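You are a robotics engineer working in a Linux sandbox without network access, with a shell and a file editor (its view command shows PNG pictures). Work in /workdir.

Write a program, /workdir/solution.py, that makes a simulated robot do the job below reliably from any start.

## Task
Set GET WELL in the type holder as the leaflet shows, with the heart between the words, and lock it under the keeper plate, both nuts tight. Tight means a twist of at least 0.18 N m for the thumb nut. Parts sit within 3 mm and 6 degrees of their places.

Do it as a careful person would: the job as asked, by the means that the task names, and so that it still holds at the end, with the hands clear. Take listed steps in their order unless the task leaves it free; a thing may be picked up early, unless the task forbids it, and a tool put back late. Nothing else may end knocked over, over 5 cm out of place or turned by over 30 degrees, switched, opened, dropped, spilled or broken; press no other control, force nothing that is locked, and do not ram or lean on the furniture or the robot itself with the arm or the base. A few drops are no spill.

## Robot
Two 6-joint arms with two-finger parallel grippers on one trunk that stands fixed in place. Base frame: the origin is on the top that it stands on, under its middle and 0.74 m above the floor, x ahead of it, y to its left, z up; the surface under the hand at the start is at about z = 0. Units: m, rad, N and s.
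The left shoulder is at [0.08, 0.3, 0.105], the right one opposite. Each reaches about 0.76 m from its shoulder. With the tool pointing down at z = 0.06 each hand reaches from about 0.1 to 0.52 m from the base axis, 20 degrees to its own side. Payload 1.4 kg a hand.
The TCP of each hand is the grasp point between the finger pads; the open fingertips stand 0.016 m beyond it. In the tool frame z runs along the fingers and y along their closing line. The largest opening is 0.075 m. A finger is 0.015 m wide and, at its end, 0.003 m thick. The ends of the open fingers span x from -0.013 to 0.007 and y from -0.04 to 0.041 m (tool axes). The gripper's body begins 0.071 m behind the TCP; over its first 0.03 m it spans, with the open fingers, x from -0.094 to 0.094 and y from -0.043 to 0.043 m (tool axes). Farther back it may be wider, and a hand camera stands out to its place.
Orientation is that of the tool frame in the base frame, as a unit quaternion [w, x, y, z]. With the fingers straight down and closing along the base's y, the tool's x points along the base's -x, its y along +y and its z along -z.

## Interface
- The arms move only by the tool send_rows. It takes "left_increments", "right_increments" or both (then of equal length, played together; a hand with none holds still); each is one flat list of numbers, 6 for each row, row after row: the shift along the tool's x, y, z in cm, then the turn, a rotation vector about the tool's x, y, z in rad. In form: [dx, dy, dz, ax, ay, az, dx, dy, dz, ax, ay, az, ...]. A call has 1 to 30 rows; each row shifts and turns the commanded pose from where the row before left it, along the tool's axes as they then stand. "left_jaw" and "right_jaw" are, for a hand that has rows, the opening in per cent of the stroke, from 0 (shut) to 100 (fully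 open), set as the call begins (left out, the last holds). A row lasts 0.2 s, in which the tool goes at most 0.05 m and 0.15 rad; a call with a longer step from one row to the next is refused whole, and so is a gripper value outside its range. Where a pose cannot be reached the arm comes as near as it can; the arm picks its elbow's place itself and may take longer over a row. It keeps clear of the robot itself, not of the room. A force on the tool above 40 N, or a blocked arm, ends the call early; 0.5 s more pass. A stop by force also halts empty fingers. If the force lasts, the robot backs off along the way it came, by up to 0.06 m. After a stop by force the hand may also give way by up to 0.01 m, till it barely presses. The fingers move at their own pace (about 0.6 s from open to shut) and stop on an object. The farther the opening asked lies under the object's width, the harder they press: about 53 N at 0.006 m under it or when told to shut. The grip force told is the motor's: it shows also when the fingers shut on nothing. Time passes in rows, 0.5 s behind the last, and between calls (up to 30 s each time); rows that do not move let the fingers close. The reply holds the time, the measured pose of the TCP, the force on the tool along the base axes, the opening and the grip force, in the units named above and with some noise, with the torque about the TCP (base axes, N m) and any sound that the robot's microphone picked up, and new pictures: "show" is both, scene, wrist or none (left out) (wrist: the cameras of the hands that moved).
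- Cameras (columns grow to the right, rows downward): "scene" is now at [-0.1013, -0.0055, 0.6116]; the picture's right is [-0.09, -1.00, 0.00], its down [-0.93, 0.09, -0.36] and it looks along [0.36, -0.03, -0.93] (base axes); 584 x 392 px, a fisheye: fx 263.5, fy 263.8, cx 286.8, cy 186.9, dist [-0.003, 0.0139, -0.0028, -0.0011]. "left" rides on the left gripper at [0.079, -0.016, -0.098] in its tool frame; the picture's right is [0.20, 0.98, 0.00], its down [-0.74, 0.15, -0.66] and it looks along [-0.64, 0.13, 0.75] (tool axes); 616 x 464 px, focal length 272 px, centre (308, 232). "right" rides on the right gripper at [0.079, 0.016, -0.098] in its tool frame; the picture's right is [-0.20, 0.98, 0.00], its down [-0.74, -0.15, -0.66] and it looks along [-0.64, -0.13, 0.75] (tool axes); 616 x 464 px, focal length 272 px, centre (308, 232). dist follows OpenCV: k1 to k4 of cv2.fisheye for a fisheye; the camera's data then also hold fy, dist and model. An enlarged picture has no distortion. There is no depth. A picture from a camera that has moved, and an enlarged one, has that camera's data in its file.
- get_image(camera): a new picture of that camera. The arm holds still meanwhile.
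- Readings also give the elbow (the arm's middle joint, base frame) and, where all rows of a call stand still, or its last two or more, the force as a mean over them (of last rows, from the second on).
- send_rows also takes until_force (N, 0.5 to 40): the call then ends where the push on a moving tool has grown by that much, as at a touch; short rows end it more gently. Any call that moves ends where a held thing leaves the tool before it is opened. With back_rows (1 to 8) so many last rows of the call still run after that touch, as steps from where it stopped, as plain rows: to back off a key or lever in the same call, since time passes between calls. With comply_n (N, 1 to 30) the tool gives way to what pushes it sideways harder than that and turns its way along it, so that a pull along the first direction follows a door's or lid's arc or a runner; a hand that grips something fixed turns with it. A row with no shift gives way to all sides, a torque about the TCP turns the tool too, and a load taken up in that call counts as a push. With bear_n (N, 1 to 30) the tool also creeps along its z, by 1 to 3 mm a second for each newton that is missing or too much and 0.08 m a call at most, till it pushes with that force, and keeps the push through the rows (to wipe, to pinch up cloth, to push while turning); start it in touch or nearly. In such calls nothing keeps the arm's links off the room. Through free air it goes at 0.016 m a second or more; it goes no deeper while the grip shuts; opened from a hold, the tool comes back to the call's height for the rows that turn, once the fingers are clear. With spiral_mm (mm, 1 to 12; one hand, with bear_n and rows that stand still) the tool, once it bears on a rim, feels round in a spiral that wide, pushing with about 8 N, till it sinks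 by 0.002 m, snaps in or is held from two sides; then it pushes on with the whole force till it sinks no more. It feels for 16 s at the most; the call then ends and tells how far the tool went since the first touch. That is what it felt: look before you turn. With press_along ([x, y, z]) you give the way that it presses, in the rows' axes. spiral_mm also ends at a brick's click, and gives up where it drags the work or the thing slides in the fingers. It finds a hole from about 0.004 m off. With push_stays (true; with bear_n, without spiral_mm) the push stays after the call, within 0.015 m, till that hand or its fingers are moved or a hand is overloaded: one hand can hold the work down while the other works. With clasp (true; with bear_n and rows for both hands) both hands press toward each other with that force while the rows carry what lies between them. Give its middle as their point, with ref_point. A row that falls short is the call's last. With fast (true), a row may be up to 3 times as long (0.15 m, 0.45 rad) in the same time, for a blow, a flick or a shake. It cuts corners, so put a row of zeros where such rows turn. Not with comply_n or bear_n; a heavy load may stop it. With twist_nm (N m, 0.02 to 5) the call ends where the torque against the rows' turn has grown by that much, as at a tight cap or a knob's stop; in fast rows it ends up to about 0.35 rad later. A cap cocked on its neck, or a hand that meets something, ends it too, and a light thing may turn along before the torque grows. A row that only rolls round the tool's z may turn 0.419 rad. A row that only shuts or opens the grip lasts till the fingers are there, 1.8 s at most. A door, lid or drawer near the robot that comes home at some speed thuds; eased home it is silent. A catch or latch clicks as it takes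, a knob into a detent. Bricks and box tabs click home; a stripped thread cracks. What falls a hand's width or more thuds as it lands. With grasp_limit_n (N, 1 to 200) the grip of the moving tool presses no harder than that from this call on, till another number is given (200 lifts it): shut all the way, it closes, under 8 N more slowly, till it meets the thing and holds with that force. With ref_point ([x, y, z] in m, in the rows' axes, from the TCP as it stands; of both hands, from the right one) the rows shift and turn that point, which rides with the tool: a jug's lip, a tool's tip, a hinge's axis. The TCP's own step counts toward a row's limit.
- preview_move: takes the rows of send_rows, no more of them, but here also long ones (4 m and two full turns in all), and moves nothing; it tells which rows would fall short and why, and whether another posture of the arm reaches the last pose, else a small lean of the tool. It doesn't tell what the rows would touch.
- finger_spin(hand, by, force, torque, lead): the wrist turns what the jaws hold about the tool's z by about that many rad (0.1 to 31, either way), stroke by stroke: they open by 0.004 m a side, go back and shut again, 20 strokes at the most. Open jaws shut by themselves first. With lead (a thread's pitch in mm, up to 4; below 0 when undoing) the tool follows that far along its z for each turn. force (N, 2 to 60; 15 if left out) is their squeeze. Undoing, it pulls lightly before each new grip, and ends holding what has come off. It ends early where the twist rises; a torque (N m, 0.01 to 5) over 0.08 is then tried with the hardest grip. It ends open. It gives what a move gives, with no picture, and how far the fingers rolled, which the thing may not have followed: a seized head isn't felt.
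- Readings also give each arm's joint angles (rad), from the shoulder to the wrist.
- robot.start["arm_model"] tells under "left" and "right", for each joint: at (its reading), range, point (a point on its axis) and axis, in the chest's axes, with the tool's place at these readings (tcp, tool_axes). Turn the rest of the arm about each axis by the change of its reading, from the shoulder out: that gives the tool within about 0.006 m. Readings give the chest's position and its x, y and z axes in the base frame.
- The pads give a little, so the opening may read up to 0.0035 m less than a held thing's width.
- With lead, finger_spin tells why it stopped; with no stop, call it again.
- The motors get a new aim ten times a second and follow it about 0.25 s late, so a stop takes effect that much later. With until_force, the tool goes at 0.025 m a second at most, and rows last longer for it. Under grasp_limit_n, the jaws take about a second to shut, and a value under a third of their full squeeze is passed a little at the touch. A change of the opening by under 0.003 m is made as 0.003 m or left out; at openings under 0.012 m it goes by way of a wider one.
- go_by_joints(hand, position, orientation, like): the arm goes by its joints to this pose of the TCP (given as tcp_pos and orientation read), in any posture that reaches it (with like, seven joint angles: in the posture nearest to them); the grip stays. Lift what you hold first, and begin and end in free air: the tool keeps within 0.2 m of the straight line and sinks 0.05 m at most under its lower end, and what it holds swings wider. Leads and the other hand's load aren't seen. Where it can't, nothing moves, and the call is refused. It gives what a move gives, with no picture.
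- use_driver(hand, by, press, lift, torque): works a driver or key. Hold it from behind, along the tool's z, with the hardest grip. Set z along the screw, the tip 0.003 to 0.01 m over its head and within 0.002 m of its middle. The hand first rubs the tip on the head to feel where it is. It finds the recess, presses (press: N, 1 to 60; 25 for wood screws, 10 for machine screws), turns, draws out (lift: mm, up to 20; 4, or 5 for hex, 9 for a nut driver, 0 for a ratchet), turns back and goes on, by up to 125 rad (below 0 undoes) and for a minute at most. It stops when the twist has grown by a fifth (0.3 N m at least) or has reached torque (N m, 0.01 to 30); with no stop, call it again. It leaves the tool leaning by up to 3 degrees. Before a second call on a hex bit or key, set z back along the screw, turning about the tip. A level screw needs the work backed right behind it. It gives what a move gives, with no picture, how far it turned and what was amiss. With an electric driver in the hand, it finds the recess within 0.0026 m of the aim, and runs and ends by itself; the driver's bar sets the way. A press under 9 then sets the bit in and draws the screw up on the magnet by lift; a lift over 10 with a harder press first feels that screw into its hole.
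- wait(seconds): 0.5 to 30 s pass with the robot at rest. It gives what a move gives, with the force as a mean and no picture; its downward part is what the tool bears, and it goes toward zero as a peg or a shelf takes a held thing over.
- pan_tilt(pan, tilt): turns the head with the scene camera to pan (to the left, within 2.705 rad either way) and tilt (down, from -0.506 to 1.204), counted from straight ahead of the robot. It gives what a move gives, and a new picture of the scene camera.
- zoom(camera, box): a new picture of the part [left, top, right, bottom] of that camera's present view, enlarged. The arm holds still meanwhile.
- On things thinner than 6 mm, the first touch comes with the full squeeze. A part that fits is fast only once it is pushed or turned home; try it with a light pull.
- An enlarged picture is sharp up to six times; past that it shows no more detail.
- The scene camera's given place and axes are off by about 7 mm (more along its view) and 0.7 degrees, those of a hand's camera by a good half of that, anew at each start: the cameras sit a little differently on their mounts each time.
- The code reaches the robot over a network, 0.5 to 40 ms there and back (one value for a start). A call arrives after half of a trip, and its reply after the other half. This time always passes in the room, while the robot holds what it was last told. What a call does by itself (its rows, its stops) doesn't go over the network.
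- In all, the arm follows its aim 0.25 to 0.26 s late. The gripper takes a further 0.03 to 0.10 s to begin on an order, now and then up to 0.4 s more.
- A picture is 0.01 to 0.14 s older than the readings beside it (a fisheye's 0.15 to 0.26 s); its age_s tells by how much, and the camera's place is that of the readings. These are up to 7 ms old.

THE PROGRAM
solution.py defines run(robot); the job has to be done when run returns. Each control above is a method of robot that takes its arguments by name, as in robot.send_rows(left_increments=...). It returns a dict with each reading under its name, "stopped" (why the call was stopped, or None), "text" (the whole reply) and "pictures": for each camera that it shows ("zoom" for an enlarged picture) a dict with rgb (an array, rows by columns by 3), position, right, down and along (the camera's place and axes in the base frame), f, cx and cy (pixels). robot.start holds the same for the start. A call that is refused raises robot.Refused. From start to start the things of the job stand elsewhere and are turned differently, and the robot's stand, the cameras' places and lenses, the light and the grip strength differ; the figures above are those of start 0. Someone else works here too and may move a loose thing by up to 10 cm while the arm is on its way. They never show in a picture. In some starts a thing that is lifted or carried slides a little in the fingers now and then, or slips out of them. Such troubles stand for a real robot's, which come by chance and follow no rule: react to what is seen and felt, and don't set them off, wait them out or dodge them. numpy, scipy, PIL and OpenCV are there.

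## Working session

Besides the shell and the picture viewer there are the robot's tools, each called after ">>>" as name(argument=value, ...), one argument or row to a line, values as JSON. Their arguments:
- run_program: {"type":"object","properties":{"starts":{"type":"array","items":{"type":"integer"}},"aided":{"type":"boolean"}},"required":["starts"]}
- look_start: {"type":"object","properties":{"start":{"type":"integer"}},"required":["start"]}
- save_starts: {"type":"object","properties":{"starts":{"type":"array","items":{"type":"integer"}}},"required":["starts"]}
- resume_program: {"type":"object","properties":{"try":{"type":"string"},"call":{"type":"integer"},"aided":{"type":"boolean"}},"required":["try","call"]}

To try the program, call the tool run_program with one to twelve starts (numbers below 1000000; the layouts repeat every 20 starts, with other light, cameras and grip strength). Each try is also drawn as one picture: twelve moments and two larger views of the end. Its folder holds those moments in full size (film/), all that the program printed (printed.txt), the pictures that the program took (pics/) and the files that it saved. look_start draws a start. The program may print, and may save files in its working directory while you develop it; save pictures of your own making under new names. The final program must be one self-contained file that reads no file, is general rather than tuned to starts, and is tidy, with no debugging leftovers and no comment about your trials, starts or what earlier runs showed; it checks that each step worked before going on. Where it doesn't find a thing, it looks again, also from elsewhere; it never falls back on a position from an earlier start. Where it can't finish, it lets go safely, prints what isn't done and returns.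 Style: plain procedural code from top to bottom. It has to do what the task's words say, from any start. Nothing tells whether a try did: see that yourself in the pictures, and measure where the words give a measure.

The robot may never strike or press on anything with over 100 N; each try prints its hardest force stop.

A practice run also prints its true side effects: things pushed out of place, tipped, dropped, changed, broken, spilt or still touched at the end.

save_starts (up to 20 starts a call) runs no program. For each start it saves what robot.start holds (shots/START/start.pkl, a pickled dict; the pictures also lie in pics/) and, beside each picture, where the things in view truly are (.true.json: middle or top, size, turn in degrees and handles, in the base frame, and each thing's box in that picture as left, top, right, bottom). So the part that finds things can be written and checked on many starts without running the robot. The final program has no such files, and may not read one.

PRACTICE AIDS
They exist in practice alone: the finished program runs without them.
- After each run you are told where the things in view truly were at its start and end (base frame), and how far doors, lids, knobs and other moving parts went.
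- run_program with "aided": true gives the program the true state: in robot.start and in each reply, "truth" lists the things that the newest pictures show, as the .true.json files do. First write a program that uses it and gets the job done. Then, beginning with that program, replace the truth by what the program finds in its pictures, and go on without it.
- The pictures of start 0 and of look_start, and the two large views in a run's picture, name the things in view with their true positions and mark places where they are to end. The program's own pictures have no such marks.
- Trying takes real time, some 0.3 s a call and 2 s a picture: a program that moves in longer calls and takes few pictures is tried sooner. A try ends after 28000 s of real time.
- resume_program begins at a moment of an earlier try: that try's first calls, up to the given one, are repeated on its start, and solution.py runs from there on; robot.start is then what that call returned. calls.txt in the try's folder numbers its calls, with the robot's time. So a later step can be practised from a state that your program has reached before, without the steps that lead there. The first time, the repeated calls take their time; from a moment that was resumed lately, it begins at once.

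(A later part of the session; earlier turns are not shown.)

```bash
cd /workdir && cat src/g_plan*
```

```text
# ---------------------------------------------------------------- choosing grips and places

MOST_LEAN, HOVER, SWEEP = 38 * DEGREE, 45.0, 1.75
PLAY, CRAMPED_PLAY = 7.0, 3.5
ALIKE = {"block": [np.eye(4)], "plate": [np.eye(4), turn(Z * np.pi)],
         "nut": [turn(Z * angle) for angle in np.arange(0, 360, 30) * DEGREE]}
LEANS = np.arange(-180, 180) * DEGREE
LEANING = np.array([DOWNWARD @ turn(Y * lean) for lean in LEANS])
BODY_POINTS = np.array(list(itertools.product(np.linspace(-94, 94, 11), np.linspace(-60, 60, 7), (-71, -101))))


def laying(kind, held):
    """How to lay a held thing down as upright as may be: the cost, its pose when let go and the pose it tips into."""
    poses, each = LEANING @ held, np.arange(len(LEANS))
    heights = -(poses[:, 2, :3] @ (CORNERS[kind] - MIDDLES[kind]).T).min(1)
    ends = (each + np.argmin([np.roll(heights, 1), heights, np.roll(heights, -1)], 0) - 1) % len(each)
    for _ in range(8):
        ends = ends[ends]
    falls, tilts = np.abs(wrap(LEANS[ends] - LEANS)), np.arccos(np.clip(poses[ends, 2, 2], -1, 1))
    doubt = 9 if kind == "block" else 3
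    tilts = np.max([np.roll(tilts, degrees) for degrees in range(-doubt, doubt + 1)], 0)
    costs = 5 * tilts + 1.5 * falls + 8 * np.maximum(falls - 0.3, 0) + 0.5 * np.abs(LEANS)
    best = np.where(np.abs(LEANS) <= MOST_LEAN, costs, np.inf).argmin()
    return costs[best], on_floor(kind, poses[best]), on_floor(kind, poses[ends[best]])


def make_grip(kind, width, tip, spin, lean, cost=0.0, depth=0.0):
    """A way to hold a thing: the tool comes from above, spun by a rotation vector and leaning about its closing line."""
    tool = shift(tip) @ turn(spin * DEGREE) @ turn(X * np.pi) @ turn(Y * lean * DEGREE) @ shift(Z * (depth - FINGERTIP))
    return {"tool": tool, "width": width, "cost": cost, "relay": 6 + laying(kind, inverse(tool))[0]}


# With the first grips a thing can be set in its place; the others serve to lay it ready for those.
SETTING_GRIPS = {
    "block": [make_grip("block", 18, (2.5 * np.cos(spin * DEGREE), 0, 15.3), Z * spin, lean, abs(lean) / 10 + spin / 180)
              for spin, lean in ((0, 0), (0, -12), (180, 0), (180, -12), (180, 12))],
    "plate": [make_grip("plate", 40, (ahead, 0, low), Z * 0, lean, abs(lean) / 10 + abs(ahead - 38) / 10 + low + 2.5)
              for ahead in (38, 0) for low in (-2.5, 1.0) for lean in (0, -15, 15)],
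    "nut": [make_grip("nut", 28, (0, 0, 8.5), Z * 0, 0)]}
FETCHING_GRIPS = {
    "block": [make_grip("block", 18, (0, 0, 15 + abs(lean) / 12), Z * spin, lean) for spin in (0, 180) for lean in range(-36, 37, 6)]
    + [make_grip("block", 23.5, (0, 0, 15.5 + abs(lean) / 12), Z * spin, lean, 4) for spin in (42, 138, 222, 318) for lean in range(-36, 37, 6)]
    + [make_grip("block", 26, (0, 0, 8.5), Z * spin, lean, 0.3, 2) for spin in (0, 180) for lean in range(48, 313, 6)]
    + [make_grip("block", 16, (0, 0, 12), Z * spin, lean, 0.1, 3) for spin in (90, -90) for lean in range(0, 360, 6)]
    + [make_grip("block", 25, (0, 0, 12.8), X * spin, lean, 1.5, 2) for spin in (90, -90) for lean in range(0, 360, 15)],
    "plate": [make_grip("plate", 40, (ahead, 0, low), Z * 0, lean, abs(ahead) / 30 + low / 2 + 1.25)
              for ahead in range(-60, 61, 30) for low in (-2.5, 1.0, 2.5) for lean in range(-30, 31, 15)]
    + [make_grip("plate", 10.3 + askew / 20, (ahead, side * 14.8, low), -X * side * askew, lean, abs(ahead) / 30 + low / 2 + 3 + askew / 10)
       for ahead in (-50, 0, 50) for side in (-1, 1) for low in (-2.5, 1.0) for askew in (0, 14, 28) for lean in range(-30, 31, 15)],
    "nut": [make_grip("nut", 28, (0, 0, 13.5), Z * 0, lean, (4.5 - depth) / 2, depth)
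            for depth in (4.5, 0.5) for lean in range(0, 360, 9)]}


def hand_outline(gap):
    """Points on the fingers, the gripper's body and the camera, in the tool's frame."""
    levels = ((16, -6, 3), (10, -12, 3.5), (4, -17, 5), (-8, -26, 7), (-25, -37, 14), (-50, -50, 28))
    fingers = [(x, side * (gap / 2 + y), z) for z, back, thick in levels for x in np.linspace(back, 6, 5)
               for y in (0, thick) for side in (-1, 1)]
    return np.vstack([fingers, HAND_BODY, box(15, 35, -115, -75) + X * 80])


def clearance(points, things):
    """The least distance of the points from the things."""
    least = np.inf
    for thing in things:
        local = apply(inverse(thing["pose"]), points)
        for corners in SHAPES[thing["kind"]]["solids"]:
            least = min(least, length(local - np.clip(local, corners.min(0), corners.max(0))).min())
    return least


def hover_over(tool):
    return tool @ shift(-Z * HOVER)


def lean_of(tool):
    return np.pi - tilt_of(tool)


def is_doubtful(thing):
    return not thing["seen_by"] and thing["merit"] < 1.6


def obstacles(world, thing):
    return [other for other in besides(world["things"], thing) if other["kind"] in ("holder", "plate") or not is_doubtful(other)]


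def effort(arm, tool, gap, things, least_free=1.5):
    """How awkward it is to bring the hand to a pose between the things; infinite where it can't be done."""
    room = min(joint_room(arm, tool), joint_room(arm, hover_over(tool)))
    if lean_of(tool) > MOST_LEAN + 0.1 or room < 0.02:
        return np.inf
    points, body = apply(tool, hand_outline(gap)), apply(tool, BODY_POINTS)
    from_base, from_pole = length((points - arm["base"])[:, :2]).min(), length(points[:, :2]).min()
    forearm_from_pole = length(np.linspace(arm["base"], apply(tool, -TOOL_OFFSET), 16)[:, :2]).min()
    near = [thing for thing in things if length(middle_of(thing) - tool[:3, 3]) < (290 if thing["kind"] in ("holder", "plate") else 180)]
    free = min(clearance(np.vstack([points, points - 15 * tool[:3, 2]]), near), body[:, 2].min() - MAT_TOP - 4,
               clearance(body, near) - 9 if body[:, 2].min() < 75 else np.inf)
    if free < least_free or from_pole < 45 or forearm_from_pole < 28 or polar(arm, tool)[1] < 110:
        return np.inf
    failures = sum(farthest(tool, other, HAND_BODY) < 22 for other in arm["failed"])
    shortfalls = [lean_of(tool) - 0.45, 0.3 - room, 1.3 - joints_for(arm, tool)[2], 8 - free,
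                  110 - min(from_base, from_pole), 70 - forearm_from_pole]
    return 4 * lean_of(tool) ** 2 + 2.5 * failures + np.maximum(shortfalls, 0) @ [12, 8, 25, 0.4, 0.03, 0.15]


def picking_effort(world, arm, thing, pose, grip, play=PLAY):
    """The effort to take a thing at a pose with a grip and so much play on either side, with the fingertips off the floor."""
    tool = pose @ grip["tool"]
    if lean_of(tool) > MOST_LEAN + 0.1:
        return np.inf
    floor = apply(pose, CORNERS[thing["kind"]])[:, 2].min()
    tips = apply(tool, box(6, grip["width"] / 2 + play, FINGERTIP, FINGERTIP))
    if tips[:, 2].min() < min(floor, MAT_TOP) - 1:
        return np.inf
    return grip["cost"] + effort(arm, tool, grip["width"] + 2 * play, obstacles(world, thing), 1.5 if play == PLAY else 0.3)


def rolled_to(world, arm, seat, on_nut, roll):
    """A nut's seat, turned about the stud till the wrist that holds the nut so stands at a roll."""
    for _ in range(6):
        seat = seat @ turn(Z * wrap(roll - polar(arm, world["holder"]["pose"] @ seat @ on_nut)[5]))
    return seat


def stroke(world, arm, seat, on_nut, rolls):
    """The tool's poses that turn a nut on its stud through the wrist's rolls."""
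    return [world["holder"]["pose"] @ rolled_to(world, arm, seat, on_nut, roll) @ on_nut for roll in rolls]


def best_seating(world, arm, kind, seat, on_thing):
    """The least effort to seat a thing that the tool holds so, and the seat turned to suit."""
    seats = [seat @ alike for alike in ALIKE[kind]]
    if kind == "nut":
        seats = [rolled_to(world, arm, seat, on_thing, 1.3)]
        if min(joint_room(arm, tool) for tool in stroke(world, arm, seat, on_thing, np.linspace(-SWEEP, SWEEP, 7))) < 0.08:
            return np.inf, seat
    return min(((effort(arm, world["holder"]["pose"] @ way @ on_thing, 30, []), way) for way in seats), key=lambda way: way[0])


def cheapest_first(ways):
    return sorted((way for way in ways if way[0] < np.inf), key=lambda way: way[0])


def setting_grips(world, kind, seat):
    """The arms and grips with which a thing can be seated, each with its cost."""
    ways = cheapest_first((best_seating(world, arm, kind, seat, grip["tool"])[0] + 12 * (name == "left" and kind != "nut"), arm, grip)
                          for name, arm in world["arms"].items() for grip in SETTING_GRIPS[kind])
    if not ways:
        raise RuntimeError(f"no hand reaches the place for the {kind}")
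    return ways


def all_grips(world, kind, seat):
    """The arms and grips to take a thing with, each with its cost; without a seat only those to lay it down again."""
    setting = [] if seat is None else setting_grips(world, kind, seat)
    ahead = setting[0][0] if setting else 0
    return cheapest_first(setting + [(ahead + grip["relay"] + 3 * (name == "left"), arm, grip)
                                     for name, arm in world["arms"].items() for grip in FETCHING_GRIPS[kind]])


def ways_to_take(world, thing, pose, grips, play, margin):
    """The ways to take a thing at a pose, each as cost, arm, grip and the thing's pose, up to a margin above the cheapest."""
    ways, least = [], np.inf
    for (cost, arm, grip), alike in itertools.product(grips, ALIKE[thing["kind"]]):
        if cost > least + margin:
            break
        ways.append((cost + picking_effort(world, arm, thing, pose @ alike, grip, play), arm, grip, pose @ alike))
        least = min(least, ways[-1][0])
    return cheapest_first(ways)


def can_get_to(arm, tool, margin=10):
    return clear_of_itself(arm, [hover_over(tool), tool], margin)


def choose_grip(world, thing, seat):
    """The arm, the grip and its play to pick a thing up with, or None; turns a symmetrical thing's pose to suit.

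    Each arm sees a thing in a slightly different place, so with every look the one that saw it last is favoured more.
    """
    centred = cheapest_first((cost + 8 * max(thing["looks"] - 2, 0) * (arm["name"] != thing["seen_by"]), arm, grip)
                             for cost, arm, grip in all_grips(world, thing["kind"], seat))
    off_centre = [(cost, arm, {**grip, "tool": grip["tool"] @ shift(X * aside)}) for cost, arm, grip in centred for aside in (-5, 5)]
    for grips, play, margin in ((centred, PLAY, 10), (centred, CRAMPED_PLAY, 5), (off_centre, CRAMPED_PLAY, 0)):
        ways = []
        for cost, arm, grip, pose in ways_to_take(world, thing, thing["pose"], grips, play, 10):
            away = np.abs(polar(arm, pose @ grip["tool"]) - polar(arm, tool_now(arm)))[3:].sum()
            ways.append((cost + 0.3 * away + arm["parked"], arm, grip, pose))
        for _, arm, grip, pose in cheapest_first(ways)[:40]:
            make_way(world, arm)
            if can_get_to(arm, pose @ grip["tool"], margin):
                thing["pose"] = pose
                return arm, grip, play
    return None


def choose_spot(world, arm, seat):
    """A pose on a free part of the mat in which to let go of the arm's load, from where it is best taken on to its seat."""
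    load = arm["load"]
    kind, others, (_, laid, resting) = load["kind"], besides(world["things"], load), laying(load["kind"], load["held"])
    grips, here = all_grips(world, kind, seat), load["pose"][:3, 3]
    spots = sorted(world["spots"], key=lambda spot: 0.15 * length(spot - here)
                   + max(abs(length(spot - hand["base"]) - 290) for hand in (arm, grips[0][1])))
    spots, ways = [spot for spot in spots if clearance(spot[None] + Z * 12, others) > 35], []
    free = np.reshape(spots, (-1, 3))
    for some in (spots[:60:4], spots[60:300:12]):
        for spot, angle in itertools.product(some, np.arange(0, 360, 30) * DEGREE):
            ground = standing(*spot, angle)
            if kind == "plate" and any(length(free - point).min() > 14 for point in apply(ground @ laid, np.outer([-100, -50, 50, 100], X))):
                continue
            cost = effort(arm, ground @ laid @ inverse(load["held"]), load["width"] + 2 * PLAY, others)
            if cost < np.inf and clearance(apply(ground @ laid, CORNERS[kind]), others) > 15:
                onward = ways_to_take(world, load, ground @ resting, grips, PLAY, -1)
                ways.append((cost + 0.004 * length(spot - here) + (onward[0][0] - grips[0][0] if onward else 50), ground @ laid))
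        if ways and min(way[0] for way in ways) < (8 if tilt_of(resting) < 0.5 else 22):
            break
    for _, pose in cheapest_first(ways)[:12]:
        if can_get_to(arm, pose @ inverse(load["held"])):
            return pose
    survey(world)
    raise RuntimeError(f"there is no free spot to lay a {kind} down")
```

```bash
cd /workdir && sed -n 1,300p src/h_task*
```

```text
# ---------------------------------------------------------------- picking up and laying down

PINCH_FRAME = turn(X * np.pi / 2)
LEAST_SCORES = {"block": 0.45, "nut": 0.35, "plate": 0.45}
RIMS = {"block": POCKET_DEPTH, "plate": STUD_TOP - PLATE_SEAT, "nut": STUD_TOP - NUT_SEAT - NUT_TRAVEL}
LIGHT_GRIP, FULL_GRIP = 28, 200
MOST_MISSES = 3


def nearest_turn(pose, turns, other):
    """The pose after that one of some turns which leaves it most like another."""
    return min((pose @ way for way in turns), key=lambda turned: length(difference(turned, other)[3:]))


def find_again(world, arm, thing, view):
    """Finds a thing exactly, and what lies about it; says whether it is near where it was taken to be."""
    kind, middle, hand = thing["kind"], middle_of(thing), hand_solids(arm)
    glance_at_holder(world, arm, view)
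    known = landmarks(world, thing)
    if kind == "plate":
        found = [fit_plate(view, thing["pose"], hand + solids_of(known))]
    else:
        close = look_closely(arm, middle, 32 if thing["seen_by"] == arm["name"] else 56)
        unmoved = fit_thing(close, kind, thing["pose"], [3, 3, 2, 0.03, 0.03, 0.05], 2.5, hand + solids_of(known))
        found = one_each(things_in(close, hand, known, middle) + [{**unmoved, "merit": unmoved["merit"] - 0.05}])
    found = [other for other in found if other["kind"] == kind and is_clear(other) and length(middle_of(other) - middle) < 45]
    if not found:
        return False
    best = min(found, key=lambda other: length(middle_of(other) - middle) + 15 * (other["sign"] != thing["sign"]))
    best["pose"] = nearest_turn(best["pose"], ALIKE["plate" if kind == "block" and not best["sign"] else kind], thing["pose"])
    if not best["sign"] and length(difference(best["pose"], thing["pose"])[3:]) < 0.25:
        best.update(sign=thing["sign"], match=thing["match"])
    thing.update(best, seen_by=arm["name"])
    for other in besides(loose(world, kind), thing):
        if length(middle_of(other) - middle_of(thing)) < 14:
            forget(world, other)
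    look_about(world, arm, view, middle_of(thing), 90)
    return True


def view_of(arm, thing):
    """A picture from the hand's camera that shows the whole of a thing, as large as may be."""
    return look(arm) if thing["kind"] == "plate" else look_closely(arm, middle_of(thing), 30)


def fit_load(arm, view, others=()):
    """Finds how the load sits between the fingers, where it may have slid and turned; says whether it is seen."""
    load, frame = arm["load"], tool_now(arm) @ PINCH_FRAME
    view = {**view, "pose": inverse(frame) @ view["pose"]}
    others = [apply(inverse(frame), corners) for corners in [*hand_solids(arm), *others]]
    shape, pose = SHAPES[load["kind"]], inverse(PINCH_FRAME) @ load["held"]
    spread = [2, 2, 0.5, 0.015, 0.015 if load["kind"] != "nut" else 1e-3, 0.05]
    fit = fit_edges(view, shape, pose, spread, 1.5, others)
    if fit[1] < 0.8 * load["score"]:
        angles = np.arange(-6, 7) * (1.5 if load["kind"] == "plate" else 5) * DEGREE
        spread = [8, 8, 0.5, 0.015, 0.015, 0.3]
        fit = best_fit([fit, search_edges(view, shape, pose, spread, lattice(1.0, 9, 9, 0), angles, others, 8)])
    load["seen_held"] = fit[1] > LEAST_SCORES[load["kind"]]
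    if load["seen_held"]:
        load.update(held=PINCH_FRAME @ fit[0], pose=frame @ fit[0], score=fit[1])
    return load["seen_held"]


def holds(arm):
    return arm["load"] is not None and gap_now(arm) > 5


def carry(arm):
    """Checks that the load is still in the hand, and notes where it is."""
    if not holds(arm):
        raise RuntimeError(f"the {arm['load']['kind']} has left the fingers")
    arm["load"]["pose"] = tool_now(arm) @ arm["load"]["held"]


def shut_on(arm, width, force):
    """Shuts the fingers on a thing of a width; opens them again if they find something else."""
    opening = gap_now(arm)
    if abs(set_gap(arm, 0, grasp_limit_n=force) - width + 1.5) > 4:
        set_gap(arm, opening)
        raise RuntimeError("the fingers have missed their hold")


def find_under_hand(world, arm, thing):
    """Finds a thing anew when the fingers are about it; gives how far it is from where it was taken to be."""
    kind, before, view = thing["kind"], thing["pose"], view_of(arm, thing)
    spread = [3, 3, 1.5, 0.015, 0.015, 1e-3 if kind == "nut" else 0.04]
    others = hand_solids(arm) + solids_of(landmarks(world, thing))
    fits = [fit_edges(view, SHAPES[kind], before, spread, 2.5, others)]
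    if fits[0][1] < 0.7:
        fits.append(search_edges(view, SHAPES[kind], before, spread, lattice(2, 10, 10, 2), others=others))
    pose, score = best_fit(fits)
    if score < LEAST_SCORES[kind]:
        raise RuntimeError(f"the {kind} is no longer under the hand")
    thing["pose"] = pose
    return length((pose - before)[:3, 3])


def pick_up(world, arm, thing, grip, play):
    """Takes hold of a thing from the hover above it, and lifts it. Till that has worked, the grip counts as failed."""
    arm["failed"].append(thing["pose"] @ grip["tool"])
    move_to(arm, hover_over(thing["pose"] @ grip["tool"]) @ shift(Z * 15), 2.0, gap=grip["width"] + 2 * play)
    for _ in range(3):
        move_to(arm, thing["pose"] @ grip["tool"] @ shift(-Z * 14), 1.5)
        if find_under_hand(world, arm, thing) < play / 2:
            break
    move_to(arm, thing["pose"] @ grip["tool"], 1.0)
    find_under_hand(world, arm, thing)
    if farthest(tool_now(arm), thing["pose"] @ grip["tool"], Z[None] * FINGERTIP) > 1.5:
        move_to(arm, thing["pose"] @ grip["tool"], 1.0)
    off = inverse(grip["tool"]) @ inverse(thing["pose"]) @ tool_now(arm)
    held = inverse(grip["tool"] @ shift(off[:3, 3] * [1, 0, 1]) @ turn(turn_of(off) * Y))
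    shut_on(arm, grip["width"], FULL_GRIP)
    arm["failed"].pop()
    arm["load"] = thing
    thing.update(held=held, width=grip["width"], grip=grip, score=1.0, seen_held=False, taken=True, misses=0, looks=0, rounds=0)
    follow(arm, line(tool_now(arm), shift(Z * 35) @ tool_now(arm) @ shift(-Z * 5)))
    carry(arm)
    fit_load(arm, view_of(arm, thing))


def let_go(arm):
    """Opens the fingers just clear of the load and draws the hand back."""
    load = arm["load"]
    carry(arm)
    set_gap(arm, load["width"] + 2 * PLAY - 4)
    arm["load"] = None
    follow(arm, line(tool_now(arm), hover_over(tool_now(arm))))


def is_bare(arm, spot):
    """Looks whether there is nothing but the mat about a spot, as far as the hand and its load let it be seen."""
    view = look(arm)
    covered = outline_mask(view, hand_solids(arm) + solids_of([arm["load"]]))
    if arm["load"]["kind"] == "plate":
        covered |= plate_mask(view)
    covered = cv2.dilate(covered.astype(np.uint8), square(15))
    pixels = project(view, lattice(4, 24, 24, 0) + spot)
    return (sample((~mat_mask(view) & (covered == 0)).astype(np.float32), pixels[None]) * in_picture(view, pixels)).mean() < 0.08


def lay_down(world, arm, seat):
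    """Lays the load on a free spot of the mat. Till that has worked, the spot counts as taken."""
    load = arm["load"]
    pose, spots = choose_spot(world, arm, seat), world["spots"]
    spot = np.r_[apply(pose, MIDDLES[load["kind"]])[:2], MAT_TOP]
    world["spots"] = [other for other in spots if length(other - spot) > 45]
    travel(arm, shift(Z * HOVER) @ pose @ inverse(load["held"]))
    carry(arm)
    if not is_bare(arm, spot):
        raise RuntimeError("something lies on the spot that seemed free")
    _, laid, _ = laying(load["kind"], load["held"])
    fit_load(arm, view_of(arm, load))
    _, relaid, resting = laying(load["kind"], load["held"])
    tool = pose @ inverse(laid) @ relaid @ inverse(load["held"])
    if joint_room(arm, tool) < 0 or farthest(shift(Z * HOVER) @ tool, tool_now(arm), HAND_BODY) > 40:
        world["spots"] = spots
        raise RuntimeError(f"the {load['kind']} has turned in the fingers")
    move_to(arm, shift(Z * 5) @ tool, 2.0)
    press_to(arm, shift(-Z * 1.5) @ tool)
    let_go(arm)
    load.update(pose=pose @ inverse(laid) @ resting, seen_by=None, merit=2.0)
    world["spots"] = spots


# ---------------------------------------------------------------- seating a thing in the holder

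def well_held(load):
    """Whether the load is seen to sit in the fingers nearly as one of the grips for seating has it."""
    if not load["seen_held"] or not any(load["grip"] is grip for grip in SETTING_GRIPS[load["kind"]]):
        return False
    off = inverse(load["grip"]["tool"]) @ inverse(load["held"]) @ shift(Z * FINGERTIP)
    slid, turned = off[:3, 3] - Z * FINGERTIP, abs(turn_of(off)[1])
    most = {"block": (4.5, 3.5, 0.2), "plate": (12, 2.5, 0.2), "nut": (2.0, 3.0, 0.06)}[load["kind"]]
    return abs(slid[0]) < most[0] and abs(slid[2]) < most[1] and turned < most[2]


def telling_points(kind):
    """The points of a thing that have to meet their places."""
    return {"block": box(8, 13, 0, 0)[::2], "plate": np.outer(STUD_XS, X), "nut": drum(3, 0, 10, 4)}[kind]


def sight(world, arm, seat, reach):
    """Finds the holder and the load in one picture; gives the way of the load's telling points to their places."""
    load = arm["load"]
    carry(arm)
    view = look(arm)
    carry(arm)
    seen = fit_holder(world, arm, view, reach)
    if seen and load["kind"] != "plate":
        view = look_closely(arm, (apply(world["holder"]["pose"] @ seat, Z * RIMS[load["kind"]]) + middle_of(load)) / 2, 42)
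        seen = fit_holder(world, arm, view, 1.0)
    if not seen:
        world["holder"]["seen_by"] = None
        raise RuntimeError("the type holder is not where it was")
    if not fit_load(arm, view, holder_solids(world)):
        raise RuntimeError(f"the {load['kind']} is not to be seen between the fingers")
    points = telling_points(load["kind"])
    return apply(world["holder"]["pose"] @ seat, points) - apply(load["pose"], points)


def line_up(world, arm, seat):
    """Brings the load over its seat, clear of all that stands beside it."""
    load = arm["load"]
    for first in (True, False):
        tool = shift(Z * (RIMS[load["kind"]] + 25)) @ world["holder"]["pose"] @ seat @ inverse(load["held"])
        if farthest(tool_now(arm), tool, HAND_POINTS) > 40:
            travel(arm, tool)
        else:
            move_to(arm, tool, 2.0)
        if length(sight(world, arm, seat, 8 if first else 2.5)[:, :2]).max() < 4:
            break


def press_home(world, arm, seat):
    """Lowers the load to its rim, each time aiming off by what it missed before, till it goes in; then presses it down."""
    load, place, errors = arm["load"], world["holder"]["pose"] @ seat, arm["errors"]
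    rim_height = RIMS[load["kind"]]
    for count in range(14):
        if not well_held(load):
            raise RuntimeError(f"the {load['kind']} has slid in the fingers")
        held, aim = load["held"], rim_height + (-5 if count else 3)
        come_down(arm, shift(Z * aim) @ place @ inverse(held), rim_height + 7 - aim)
        height = -sight(world, arm, seat, 2.5)[:, 2].min()
        miss = difference(shift(Z * aim) @ world["holder"]["pose"] @ seat, tool_now(arm) @ held)
        arm["errors"] = errors
        if height < rim_height - 2.3:
            break
        if height > aim + 11:
            load["misses"] = MOST_MISSES
            raise RuntimeError(f"something lies in the way of the {load['kind']}")
        place = nudged(place, miss * ([0.6, 0.6, 0, 0, 0, 0.6] if count else 0.9))
    else:
        raise RuntimeError(f"the {load['kind']} does not find its place")
    press_to(arm, shift(-Z * 3) @ place @ inverse(load["held"]))
    if height > 3.5 and -sight(world, arm, seat, 2.5)[:, 2].min() > 3.5:
        raise RuntimeError(f"the {load['kind']} does not go home")


def sits_right(world, arm, thing, seat):
    """Looks whether a thing that has been let go sits in its seat, and a block the right way round."""
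    kind, view = thing["kind"], look(arm)
    fit_holder(world, arm, view, 2.5)
    if kind != "plate":
        view = look_closely(arm, apply(world["holder"]["pose"] @ seat, MIDDLES[kind]), 42)
        fit_holder(world, arm, view, 1.0)
    place = world["holder"]["pose"] @ seat
    spread = [0.4, 0.4, 3, 0.05, 0.05, 1e-3 if kind == "nut" else 0.02]
    pose, score = fit_edges(view, SHAPES[kind], place, spread, 1.5, hand_solids(arm) + holder_solids(world, thing))
    sign, match, turned = read_sign(view, pose) if kind == "block" else (None, 0.0, pose)
    thing["pose"] = turned if match > 0.85 else pose
    misread = match > 0.85 and sign != thing["sign"]
    return score > LEAST_SCORES[kind] and not misread and farthest(thing["pose"], place, telling_points(kind)) < 3


def settle(world, arm, thing, seat):
    """Counts a thing as seated if it is seen to sit right; says whether it does."""
    if sits_right(world, arm, thing, seat):
        thing.update(seat=seat.copy(), pose=world["holder"]["pose"] @ seat)
    return thing["seat"] is not None


def set_in(world, arm, seat):
    """Seats the load in the holder and lets go of it; a nut gets its first turn on the thread."""
    load = arm["load"]
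    load["misses"] += 1
    line_up(world, arm, seat)
    press_home(world, arm, seat)
    try:
        if load["kind"] == "nut":
            turn_nut(world, arm, seat, inverse(load["held"]))
    finally:
        let_go(arm)
    if not settle(world, arm, load, seat):
        raise RuntimeError(f"the {load['kind']} does not sit right")


def check_block(world, block):
    """Looks once more at a block of the finished row."""
    seat = block["seat"]
    _, arm, grip = setting_grips(world, "block", seat)[0]
    make_way(world, arm)
    travel(arm, hover_over(world["holder"]["pose"] @ seat @ grip["tool"]), gap=STROKE)
    if not sits_right(world, arm, block, seat):
        block["seat"] = None


# ---------------------------------------------------------------- tightening a nut

ON_NUT = SETTING_GRIPS["nut"][0]["tool"]
SNUG_TWIST, FULL_TWIST = 0.16, 0.37  # N m as read, with the wrist's friction


def twist_now(arm):
    return arm["reading"][arm["name"] + "_ft_torque"][2]


def rolls_to(arm, end, step):
    start = polar(arm, tool_now(arm))[5]
    return np.linspace(start, end, int(abs(end - start) / step) + 2)[1:]
```

```bash
cd /workdir && sed -n 300,600p src/h_task*
```

```text
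def turn_nut(world, arm, seat, on_nut):
    """Turns a nut clockwise as far as the wrist goes, bearing on it lightly; says whether it has become stiff."""
    try:
        follow(arm, stroke(world, arm, seat @ shift(-Z * 1.5), on_nut, rolls_to(arm, -SWEEP, 0.115)),
               learn=False, twist_nm=SNUG_TWIST)
    except RuntimeError as stop:
        if "torque" not in str(stop):
            raise
        return True
    return twist_now(arm) > SNUG_TWIST


def draw_tight(world, arm, seat):
    """Turns a snug nut on in small steps; says whether its twist has reached the full measure."""
    twists = [0.0]
    for tool in stroke(world, arm, seat, ON_NUT, rolls_to(arm, -SWEEP, 0.04)[:25]):
        follow(arm, [tool], learn=False)
        twists.append(twist_now(arm))
        if np.mean(twists[-2:]) > FULL_TWIST:
            return True
    return False


def tighten(world, nut):
    """Runs a nut down its stud with a light grip that slips when it is snug, then draws it tight with a firm one."""
    seat, snug = nut["seat"], nut["rounds"] > 0
    _, arm, grip = setting_grips(world, "nut", seat)[0]
    wide = grip["width"] + 2 * PLAY
    make_way(world, arm)
    travel(arm, hover_over(*stroke(world, arm, seat, ON_NUT, [SWEEP])), gap=wide)
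    for _ in range(24):
        if not sits_right(world, arm, nut, seat):
            nut["seat"], world["holder"]["seen_by"] = None if seat[2, 3] > NUT_SEAT + 3.5 else seat, None
            raise RuntimeError("the nut is not to be seen on its stud")
        seat[2, 3] = apply(inverse(world["holder"]["pose"]), nut["pose"][:3, 3])[2]
        snug = snug and seat[2, 3] < NUT_SEAT + 1.5
        start = stroke(world, arm, seat, ON_NUT, [SWEEP])[0]
        if tool_now(arm)[2, 3] > start[2, 3] + 20:
            move_to(arm, shift(Z * 14) @ start, 2.0)
        move_to(arm, start, 1.8)
        shut_on(arm, grip["width"], FULL_GRIP if snug else LIGHT_GRIP)
        tight = snug and draw_tight(world, arm, seat)
        snug = snug or turn_nut(world, arm, seat, ON_NUT)
        set_gap(arm, wide)
        if tight:
            return back_off(arm)
        if not arm["in_step"]:
            get_in_step(arm)
        follow(arm, stroke(world, arm, seat @ shift(Z * 1.5), ON_NUT, rolls_to(arm, SWEEP, 0.115)), learn=False)
    raise LookupError("the nut does not get tight")


# ---------------------------------------------------------------- fetching the wanted thing

def is_wanted(world, thing, sign):
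    """Whether a thing is to be picked up: for its sign, to stand it up and read that, or to clear the holder."""
    to_be_read = thing["sign"] is None and thing["taken"] and tilt_of(thing["pose"]) > 0.5
    return thing["sign"] == sign or to_be_read or is_on_holder(world, thing)


def candidates(world, kind, sign, seat):
    """The loose things that are, or may turn out to be, the wanted one; first what lies on the holder, then the likeliest."""
    place, ranks = (world["holder"]["pose"] @ seat)[:3, 3], []
    for thing in loose(world, kind):
        unread = (thing["match"] < 0.85 and not thing["seen_by"]) or (thing["sign"] is None and tilt_of(thing["pose"]) < 0.5)
        if is_wanted(world, thing, sign) and thing["looks"] < 8:
            rank = 1000 * is_doubtful(thing) - 1000 * thing["taken"] - 3000 * is_on_holder(world, thing)
            ranks.append((rank + length(middle_of(thing) - place), thing))
        elif unread and thing["looks"] < 3:
            ranks.append((5000 + thing["match"], thing))
    return [thing for _, thing in cheapest_first(ranks)]


def search(world):
    """Searches the table, step by step and ever more widely. In the end any block whose sign doesn't show may be stood up."""
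    yield survey(world)
    for point, sides in [(point, 1) for point in BEHIND_ARM] + [(middle_of(world["holder"]), 3)] + [(point, 1) for point in OVER_TABLE]:
        yield look_round(world, np.array(point, float), sides)
    for thing in loose(world, "block"):
        thing.update(taken=thing["taken"] or thing["sign"] is None, looks=0)
    yield


def study(world, thing):
    """Looks at a thing and its neighbours from well above; forgets it if it isn't there."""
    middle, seen = middle_of(thing), False
    arm = nearest_arm(world, middle)
    for other in loose(world, "block") + loose(world, "nut"):
        if other is not thing and length(middle_of(other) - middle) < 45 and thing["seen_by"]:
            other.update(seen_by=None, merit=0.0)
    for view in lookouts(world, arm, middle):
        seen = find_again(world, arm, thing, view) or seen
        if seen and (thing["kind"] != "block" or thing["sign"]):
            break
    if not seen:
        forget(world, thing)


def fetch(world, kind, sign, seat):
    """Finds the wanted thing and picks it up, unless it is found to sit in its seat."""
    searches = search(world)
    for _ in range(30):
        while not candidates(world, kind, sign, seat):
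            if next(searches, "over") == "over":
                raise LookupError(f"the {kind} is not to be found within reach")
        thing = candidates(world, kind, sign, seat)[0]
        thing["looks"] += 1
        known = is_wanted(world, thing, sign) and not is_doubtful(thing)
        way = choose_grip(world, thing, seat if thing["sign"] == sign else None) if known else None
        if way is None:
            study(world, thing)
            continue
        arm, grip, play = way
        hover, planned_for = hover_over(thing["pose"] @ grip["tool"]), thing["sign"]
        if farthest(tool_now(arm), hover, HAND_POINTS) < 25:
            move_to(arm, hover, 4.0, gap=STROKE)
        else:
            travel(arm, hover, gap=STROKE)
        view = look(arm)
        if not find_again(world, arm, thing, view):
            look_about(world, arm, view)
            study(world, thing)
            continue
        place = nearest_turn(world["holder"]["pose"] @ seat, ALIKE[kind], thing["pose"])
        if thing["sign"] == sign and farthest(thing["pose"], place, telling_points(kind)) < 5:
            if settle(world, arm, thing, inverse(world["holder"]["pose"]) @ place):
                return
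        as_planned = thing["sign"] == planned_for and farthest(hover_over(thing["pose"] @ grip["tool"]), hover, HAND_POINTS) < 15
        if as_planned and is_wanted(world, thing, sign) and picking_effort(world, arm, thing, thing["pose"], grip, play) < np.inf:
            return pick_up(world, arm, thing, grip, play)
    raise RuntimeError(f"no hand gets hold of the {kind}")


def bring(world, kind, sign, seat):
    """Takes a thing to its seat, or to a free spot from where it can be seated. A seat that won't take it is looked over."""
    if not any(arm["load"] for arm in world["arms"].values()):
        fetch(world, kind, sign, seat)
    for arm in [arm for arm in world["arms"].values() if arm["load"]]:
        load = arm["load"]
        make_way(world, arm)
        cost, turned = best_seating(world, arm, kind, seat, inverse(load["held"]))
        if load["sign"] == sign and cost < np.inf and well_held(load) and load["misses"] < MOST_MISSES:
            return set_in(world, arm, turned)
        lay_down(world, arm, seat)
        if load["misses"] >= MOST_MISSES:
            look_round(world, apply(world["holder"]["pose"], seat[:3, 3]), 3)


# ---------------------------------------------------------------- the job

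def back_off(arm):
    """Draws the hand up into free air, and makes sure of its commanded pose, which a stop or a hard push may have shifted."""
    if not arm["in_step"]:
        arm["command"] = read_pose(arm["reading"], arm["name"])
    tool = tool_now(arm)
    if tool[2, 3] < 80:
        follow(arm, line(tool, shift(Z * 25) @ tool @ shift(-Z * 20)), learn=False)
    get_in_step(arm)


def free_hands(world):
    """After a mishap: notes a thing that has left the fingers, opens the empty hands a little and draws all back."""
    for arm in world["arms"].values():
        load = arm["load"]
        if load is not None and not holds(arm):
            world["fallen"], arm["load"] = {**load, "pose": tool_now(arm) @ load["held"]}, None
            forget(world, load)
        if not arm["parked"]:
            if arm["load"] is None:
                set_gap(arm, gap_now(arm) + 10)
            back_off(arm)


def look_for_fallen(world):
    """Looks about the place over which a thing has left the fingers, till one like it turns up there."""
    fallen, before = world["fallen"], list(world["things"])
    point = np.r_[middle_of(fallen)[:2], 20]
    arm = nearest_arm(world, point)
    for view in lookouts(world, arm, point) if fallen["kind"] != "plate" else ():
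        look_about(world, arm, view)
        new = [thing for thing in loose(world, fallen["kind"]) if thing["seen_by"] and not any(thing is old for old in before)
               and len({thing["sign"], fallen["sign"]} - {None}) < 2]
        if new:
            min(new, key=lambda thing: length(middle_of(thing) - point))["taken"] = True
            break
    world["fallen"] = None


def get_ready(world):
    """Calibrates the arms and finds the holder, as far as that is still to be done."""
    for arm in world["arms"].values():
        if not arm["in_step"]:
            get_in_step(arm)
    for arm in world["arms"].values():
        if arm["grid"] is None:
            make_way(world, arm)
            calibrate(arm)
    if not world["holder"]["seen_by"]:
        survey(world)


def steps():
    """What the leaflet asks for, in its order: a name, the kind of thing, its sign, its seat and how often it is then gone over."""
    blocks = [(f"the {sign} in pocket {k + 1}", "block", sign, shift([x, 0, -POCKET_DEPTH]))
              for k, (sign, x) in enumerate(zip(ROW, POCKET_XS))]
    left, right = [(f"the {side} nut", "nut", None, shift([x, 0, NUT_SEAT + NUT_TRAVEL]))
                   for side, x in zip(("left", "right"), STUD_XS)]
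    plate = ("the keeper plate", "plate", None, shift(Z * PLATE_SEAT))
    return [(*block, rounds) for rounds in (0, 1) for block in blocks] + [(*plate, 0), (*left, 1), (*right, 1), (*left, 2)]


def sitting(world, kind, seat):
    """The thing that has been set in a seat, or None."""
    return next((thing for thing in seated(world) if thing["kind"] == kind and abs(thing["seat"][0, 3] - seat[0, 3]) < 1), None)


def steps_left(world):
    things = [(step, sitting(world, step[1], step[3])) for step in steps()]
    return [step for step, thing in things if thing is None or thing["rounds"] < step[4]]


def do_step(world, kind, sign, seat):
    """Brings a thing on toward its seat; one that sits there is gone over: a block is checked, a nut tightened."""
    thing = sitting(world, kind, seat)
    if thing is None:
        return bring(world, kind, sign, seat)
    if kind == "nut":
        tighten(world, thing)
    else:
        check_block(world, thing)
    thing["rounds"] += 1


def work(world):
    """Does the steps in their order, and tries again after a mishap."""
    tries, trouble = {}, False
    while steps_left(world):
        name, kind, sign, seat, _ = steps_left(world)[0]
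        tries[name] = tries.get(name, 0) + 1
        if tries[name] > 40:
            raise LookupError(f"{name} takes too many tries")
        try:
            if trouble:
                free_hands(world)
            trouble = False
            get_ready(world)
            if world["fallen"]:
                look_for_fallen(world)
            do_step(world, kind, sign, seat)
        except (RuntimeError, world["robot"].Refused) as mishap:
            trouble = True
            print(f"Trying {name} again, as {mishap}.")


def leave(world):
    """Lays down what a hand still holds, and parks both arms."""
    for _ in range(4):
        try:
            free_hands(world)
            for arm in [arm for arm in world["arms"].values() if arm["load"]]:
                lay_down(world, arm, None)
            return make_way(world)
        except (RuntimeError, world["robot"].Refused) as mishap:
            print(f"Trying to clear the hands again, as {mishap}.")


def run(robot):
    holder = make_thing("holder", np.eye(4))
    world = {"robot": robot, "arms": {name: make_arm(robot, name) for name in ("left", "right")},
             "holder": holder, "things": [holder], "fallen": None}
    try:
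        work(world)
        print("GET WELL is set, with the heart between the words, and both nuts are tight.")
    except LookupError as trouble:
        undone = dict.fromkeys(name for name, kind, _, _, rounds in steps_left(world) if kind == "nut" or not rounds)
        print(f"Not done: {', '.join(undone)}; {trouble}.")
    leave(world)
```

```bash
cd /workdir/dev && cat d7.py d6.py d5.py x11.py; cat ed.py; ls reg | head -50
```

```text
from dv import *
import time
HARD={'031_start3':[353,367,411,476,720,725,729,738,743,838,850,860,921],'031_start8':[394,397,401,402,447,504,559],'031_start62':[406,699,704,705,713],'031_start10':[565,863],'030_start62':[116,123]}
def ds(t): return '%s:%s %s t%.0f s%.2f m%.2f'%(t['kind'][0],t['sign'],middle_of(t).round().astype(int),tilt_of(t['pose'])/DEGREE,t['score'],t['merit'])
def cases():
    for run,calls in HARD.items():
        L=loadlog(run)
        for o in pickle.load(open('reg/%s.pkl'%run,'rb')):
            if o['call'] in calls:
                v=make_view(pic(L,o['call']));v['pose']=o['pose'];yield o,v
if __name__=='__main__':
    k,n=int(sys.argv[1]),int(sys.argv[2]);ims=[]
    for i,(o,v) in enumerate(cases()):
        if i%n!=k: continue
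        t0=time.time();new=things_in(v,o['hand'],o['known'],o['near'])
        print(o['run'][-7:],o['call'],[ds(t) for t in o['old']],'->',[ds(t) for t in new],'%.1fs'%(time.time()-t0),flush=True)
        im=draw(v,[placed(t['pose'],visible_edges(v,SHAPES[t['kind']],t['pose'])) for t in new],1)
        im=cv2.resize(im,(360,271),interpolation=cv2.INTER_AREA);cv2.putText(im,str(o['call']),(5,22),0,0.8,(0,0,255),2);ims.append(im)
    while len(ims)%4: ims.append(0*ims[0])
    cv2.imwrite('/tmp/h%d.png'%k,np.vstack([np.hstack(ims[j:j+4]) for j in range(0,len(ims),4)]))
# regression of things_in on near views: d6.py part nparts [only unclear]
from dv import *
import time
out=[o for f in sorted(glob.glob('reg/*.pkl')) for o in pickle.load(open(f,'rb'))];Ls={};tt=0
if len(sys.argv)>3: out=[o for o in out if sys.argv[3] in o['run']]
out=out[int(sys.argv[1])::int(sys.argv[2])]
def ds(t): return '%s:%s %s t%.0f s%.2f m%.2f'%(t['kind'][0],t['sign'],middle_of(t).round().astype(int),tilt_of(t['pose'])/DEGREE,t['score'],t['merit'])
for o in out:
    L=Ls.get(o['run']) or Ls.setdefault(o['run'],loadlog(o['run']))
    v=make_view(pic(L,o['call']));v['pose']=o['pose'];t0=time.time();new=things_in(v,o['hand'],o['known'],o['near']);dt=time.time()-t0;tt+=dt
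    same=lambda a,b:a['kind']==b['kind'] and a['sign']==b['sign'] and length(middle_of(a)-middle_of(b))<2.5 and abs(tilt_of(a['pose'])-tilt_of(b['pose']))<.12
    lost=[ds(a) for a in o['old'] if not any(same(a,b) for b in new)];got=[ds(b) for b in new if not any(same(a,b) for a in o['old'])]
    weak=[ds(b) for b in new if not is_clear(b)]
    if lost or got or weak or dt>8: print(o['run'][-7:],o['call'],'lost',lost,'got',got,'weak',weak,'%.1fs'%dt,flush=True)
print(len(out),tt)
# collect things_in calls of a run: d5.py RUN [upto]
from rp import *
run=sys.argv[1];out=[]
def hook(g):
    f=g['things_in']
    def ti(view,hand=(),known=(),near=None):
        r=f(view,hand,known,near);n=len(g['LOG'])-1
        if near is not None: out.append(dict(run=run,call=n,pose=view['pose'],hand=list(hand),known=[{k:v for k,v in t.items() if k!='grip'} for t in known],near=near,old=[dict(x) for x in r]))
        return r
    g['things_in']=ti
rp(run,int(sys.argv[2]) if len(sys.argv)>2 else 9999,hook)
os.makedirs('reg',exist_ok=True);pickle.dump(out,open('reg/%s.pkl'%run,'wb'));print(run,len(out))
def experiment(robot):
    global set_in,steps
    holder=make_thing("holder",np.eye(4))
    w={"robot":robot,"arms":{n:make_arm(robot,n) for n in ("left","right")},"holder":holder,"things":[holder],"fallen":None}
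    rng=np.random.default_rng(int(1e4*abs(robot.start['left_tcp_pos'][2]+robot.start['right_tcp_pos'][2]*7)));done=set()
    orig=set_in;old=steps;steps=lambda:old()[:16]
    def fake(world,arm,seat):
        k=round(seat[0,3])
        if k not in done:
            done.add(k)
            s=(rng.uniform(-25,30),rng.uniform(-12,12),rng.uniform(42,75),rng.uniform(-.5,.5),rng.uniform(-.3,.3))
            tool=world['holder']['pose']@shift([seat[0,3]+s[0],s[1],s[2]])@turn(Z*s[3])@turn(Y*s[4])@inverse(arm['load']['held'])
            if joint_room(arm,tool)<0.02: tool=world['holder']['pose']@shift([seat[0,3]+s[0],s[1],s[2]])@inverse(arm['load']['held'])
            travel(arm,tool)
            set_gap(arm,40);set_gap(arm,0);say('======== DROP',arm['load']['sign'],np.round(s,2))
            raise RuntimeError('dropped')
        return orig(world,arm,seat)
    set_in=fake
    try: work(w);print('DONE')
    except LookupError as e: print('FAILED',e)
    leave(w)
def sub(f,a,b):
    s=open('/workdir/src/'+f).read();assert s.count(a)==1,(f,a,s.count(a));open('/workdir/src/'+f,'w').write(s.replace(a,b))
def redef(f,name,new):
    import re
    s=open('/workdir/src/'+f).read();a=s.index('def '+name+'(');m=re.search(r'\n\n\n(?=\S)|\n*\Z',s[a:]);
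    open('/workdir/src/'+f,'w').write(s[:a]+new.strip('\n')+s[a+m.start():])
030_start60.pkl
030_start61.pkl
030_start62.pkl
030_start65.pkl
030_start66.pkl
030_start68.pkl
031_start10.pkl
031_start3.pkl
031_start62.pkl
031_start8.pkl
```

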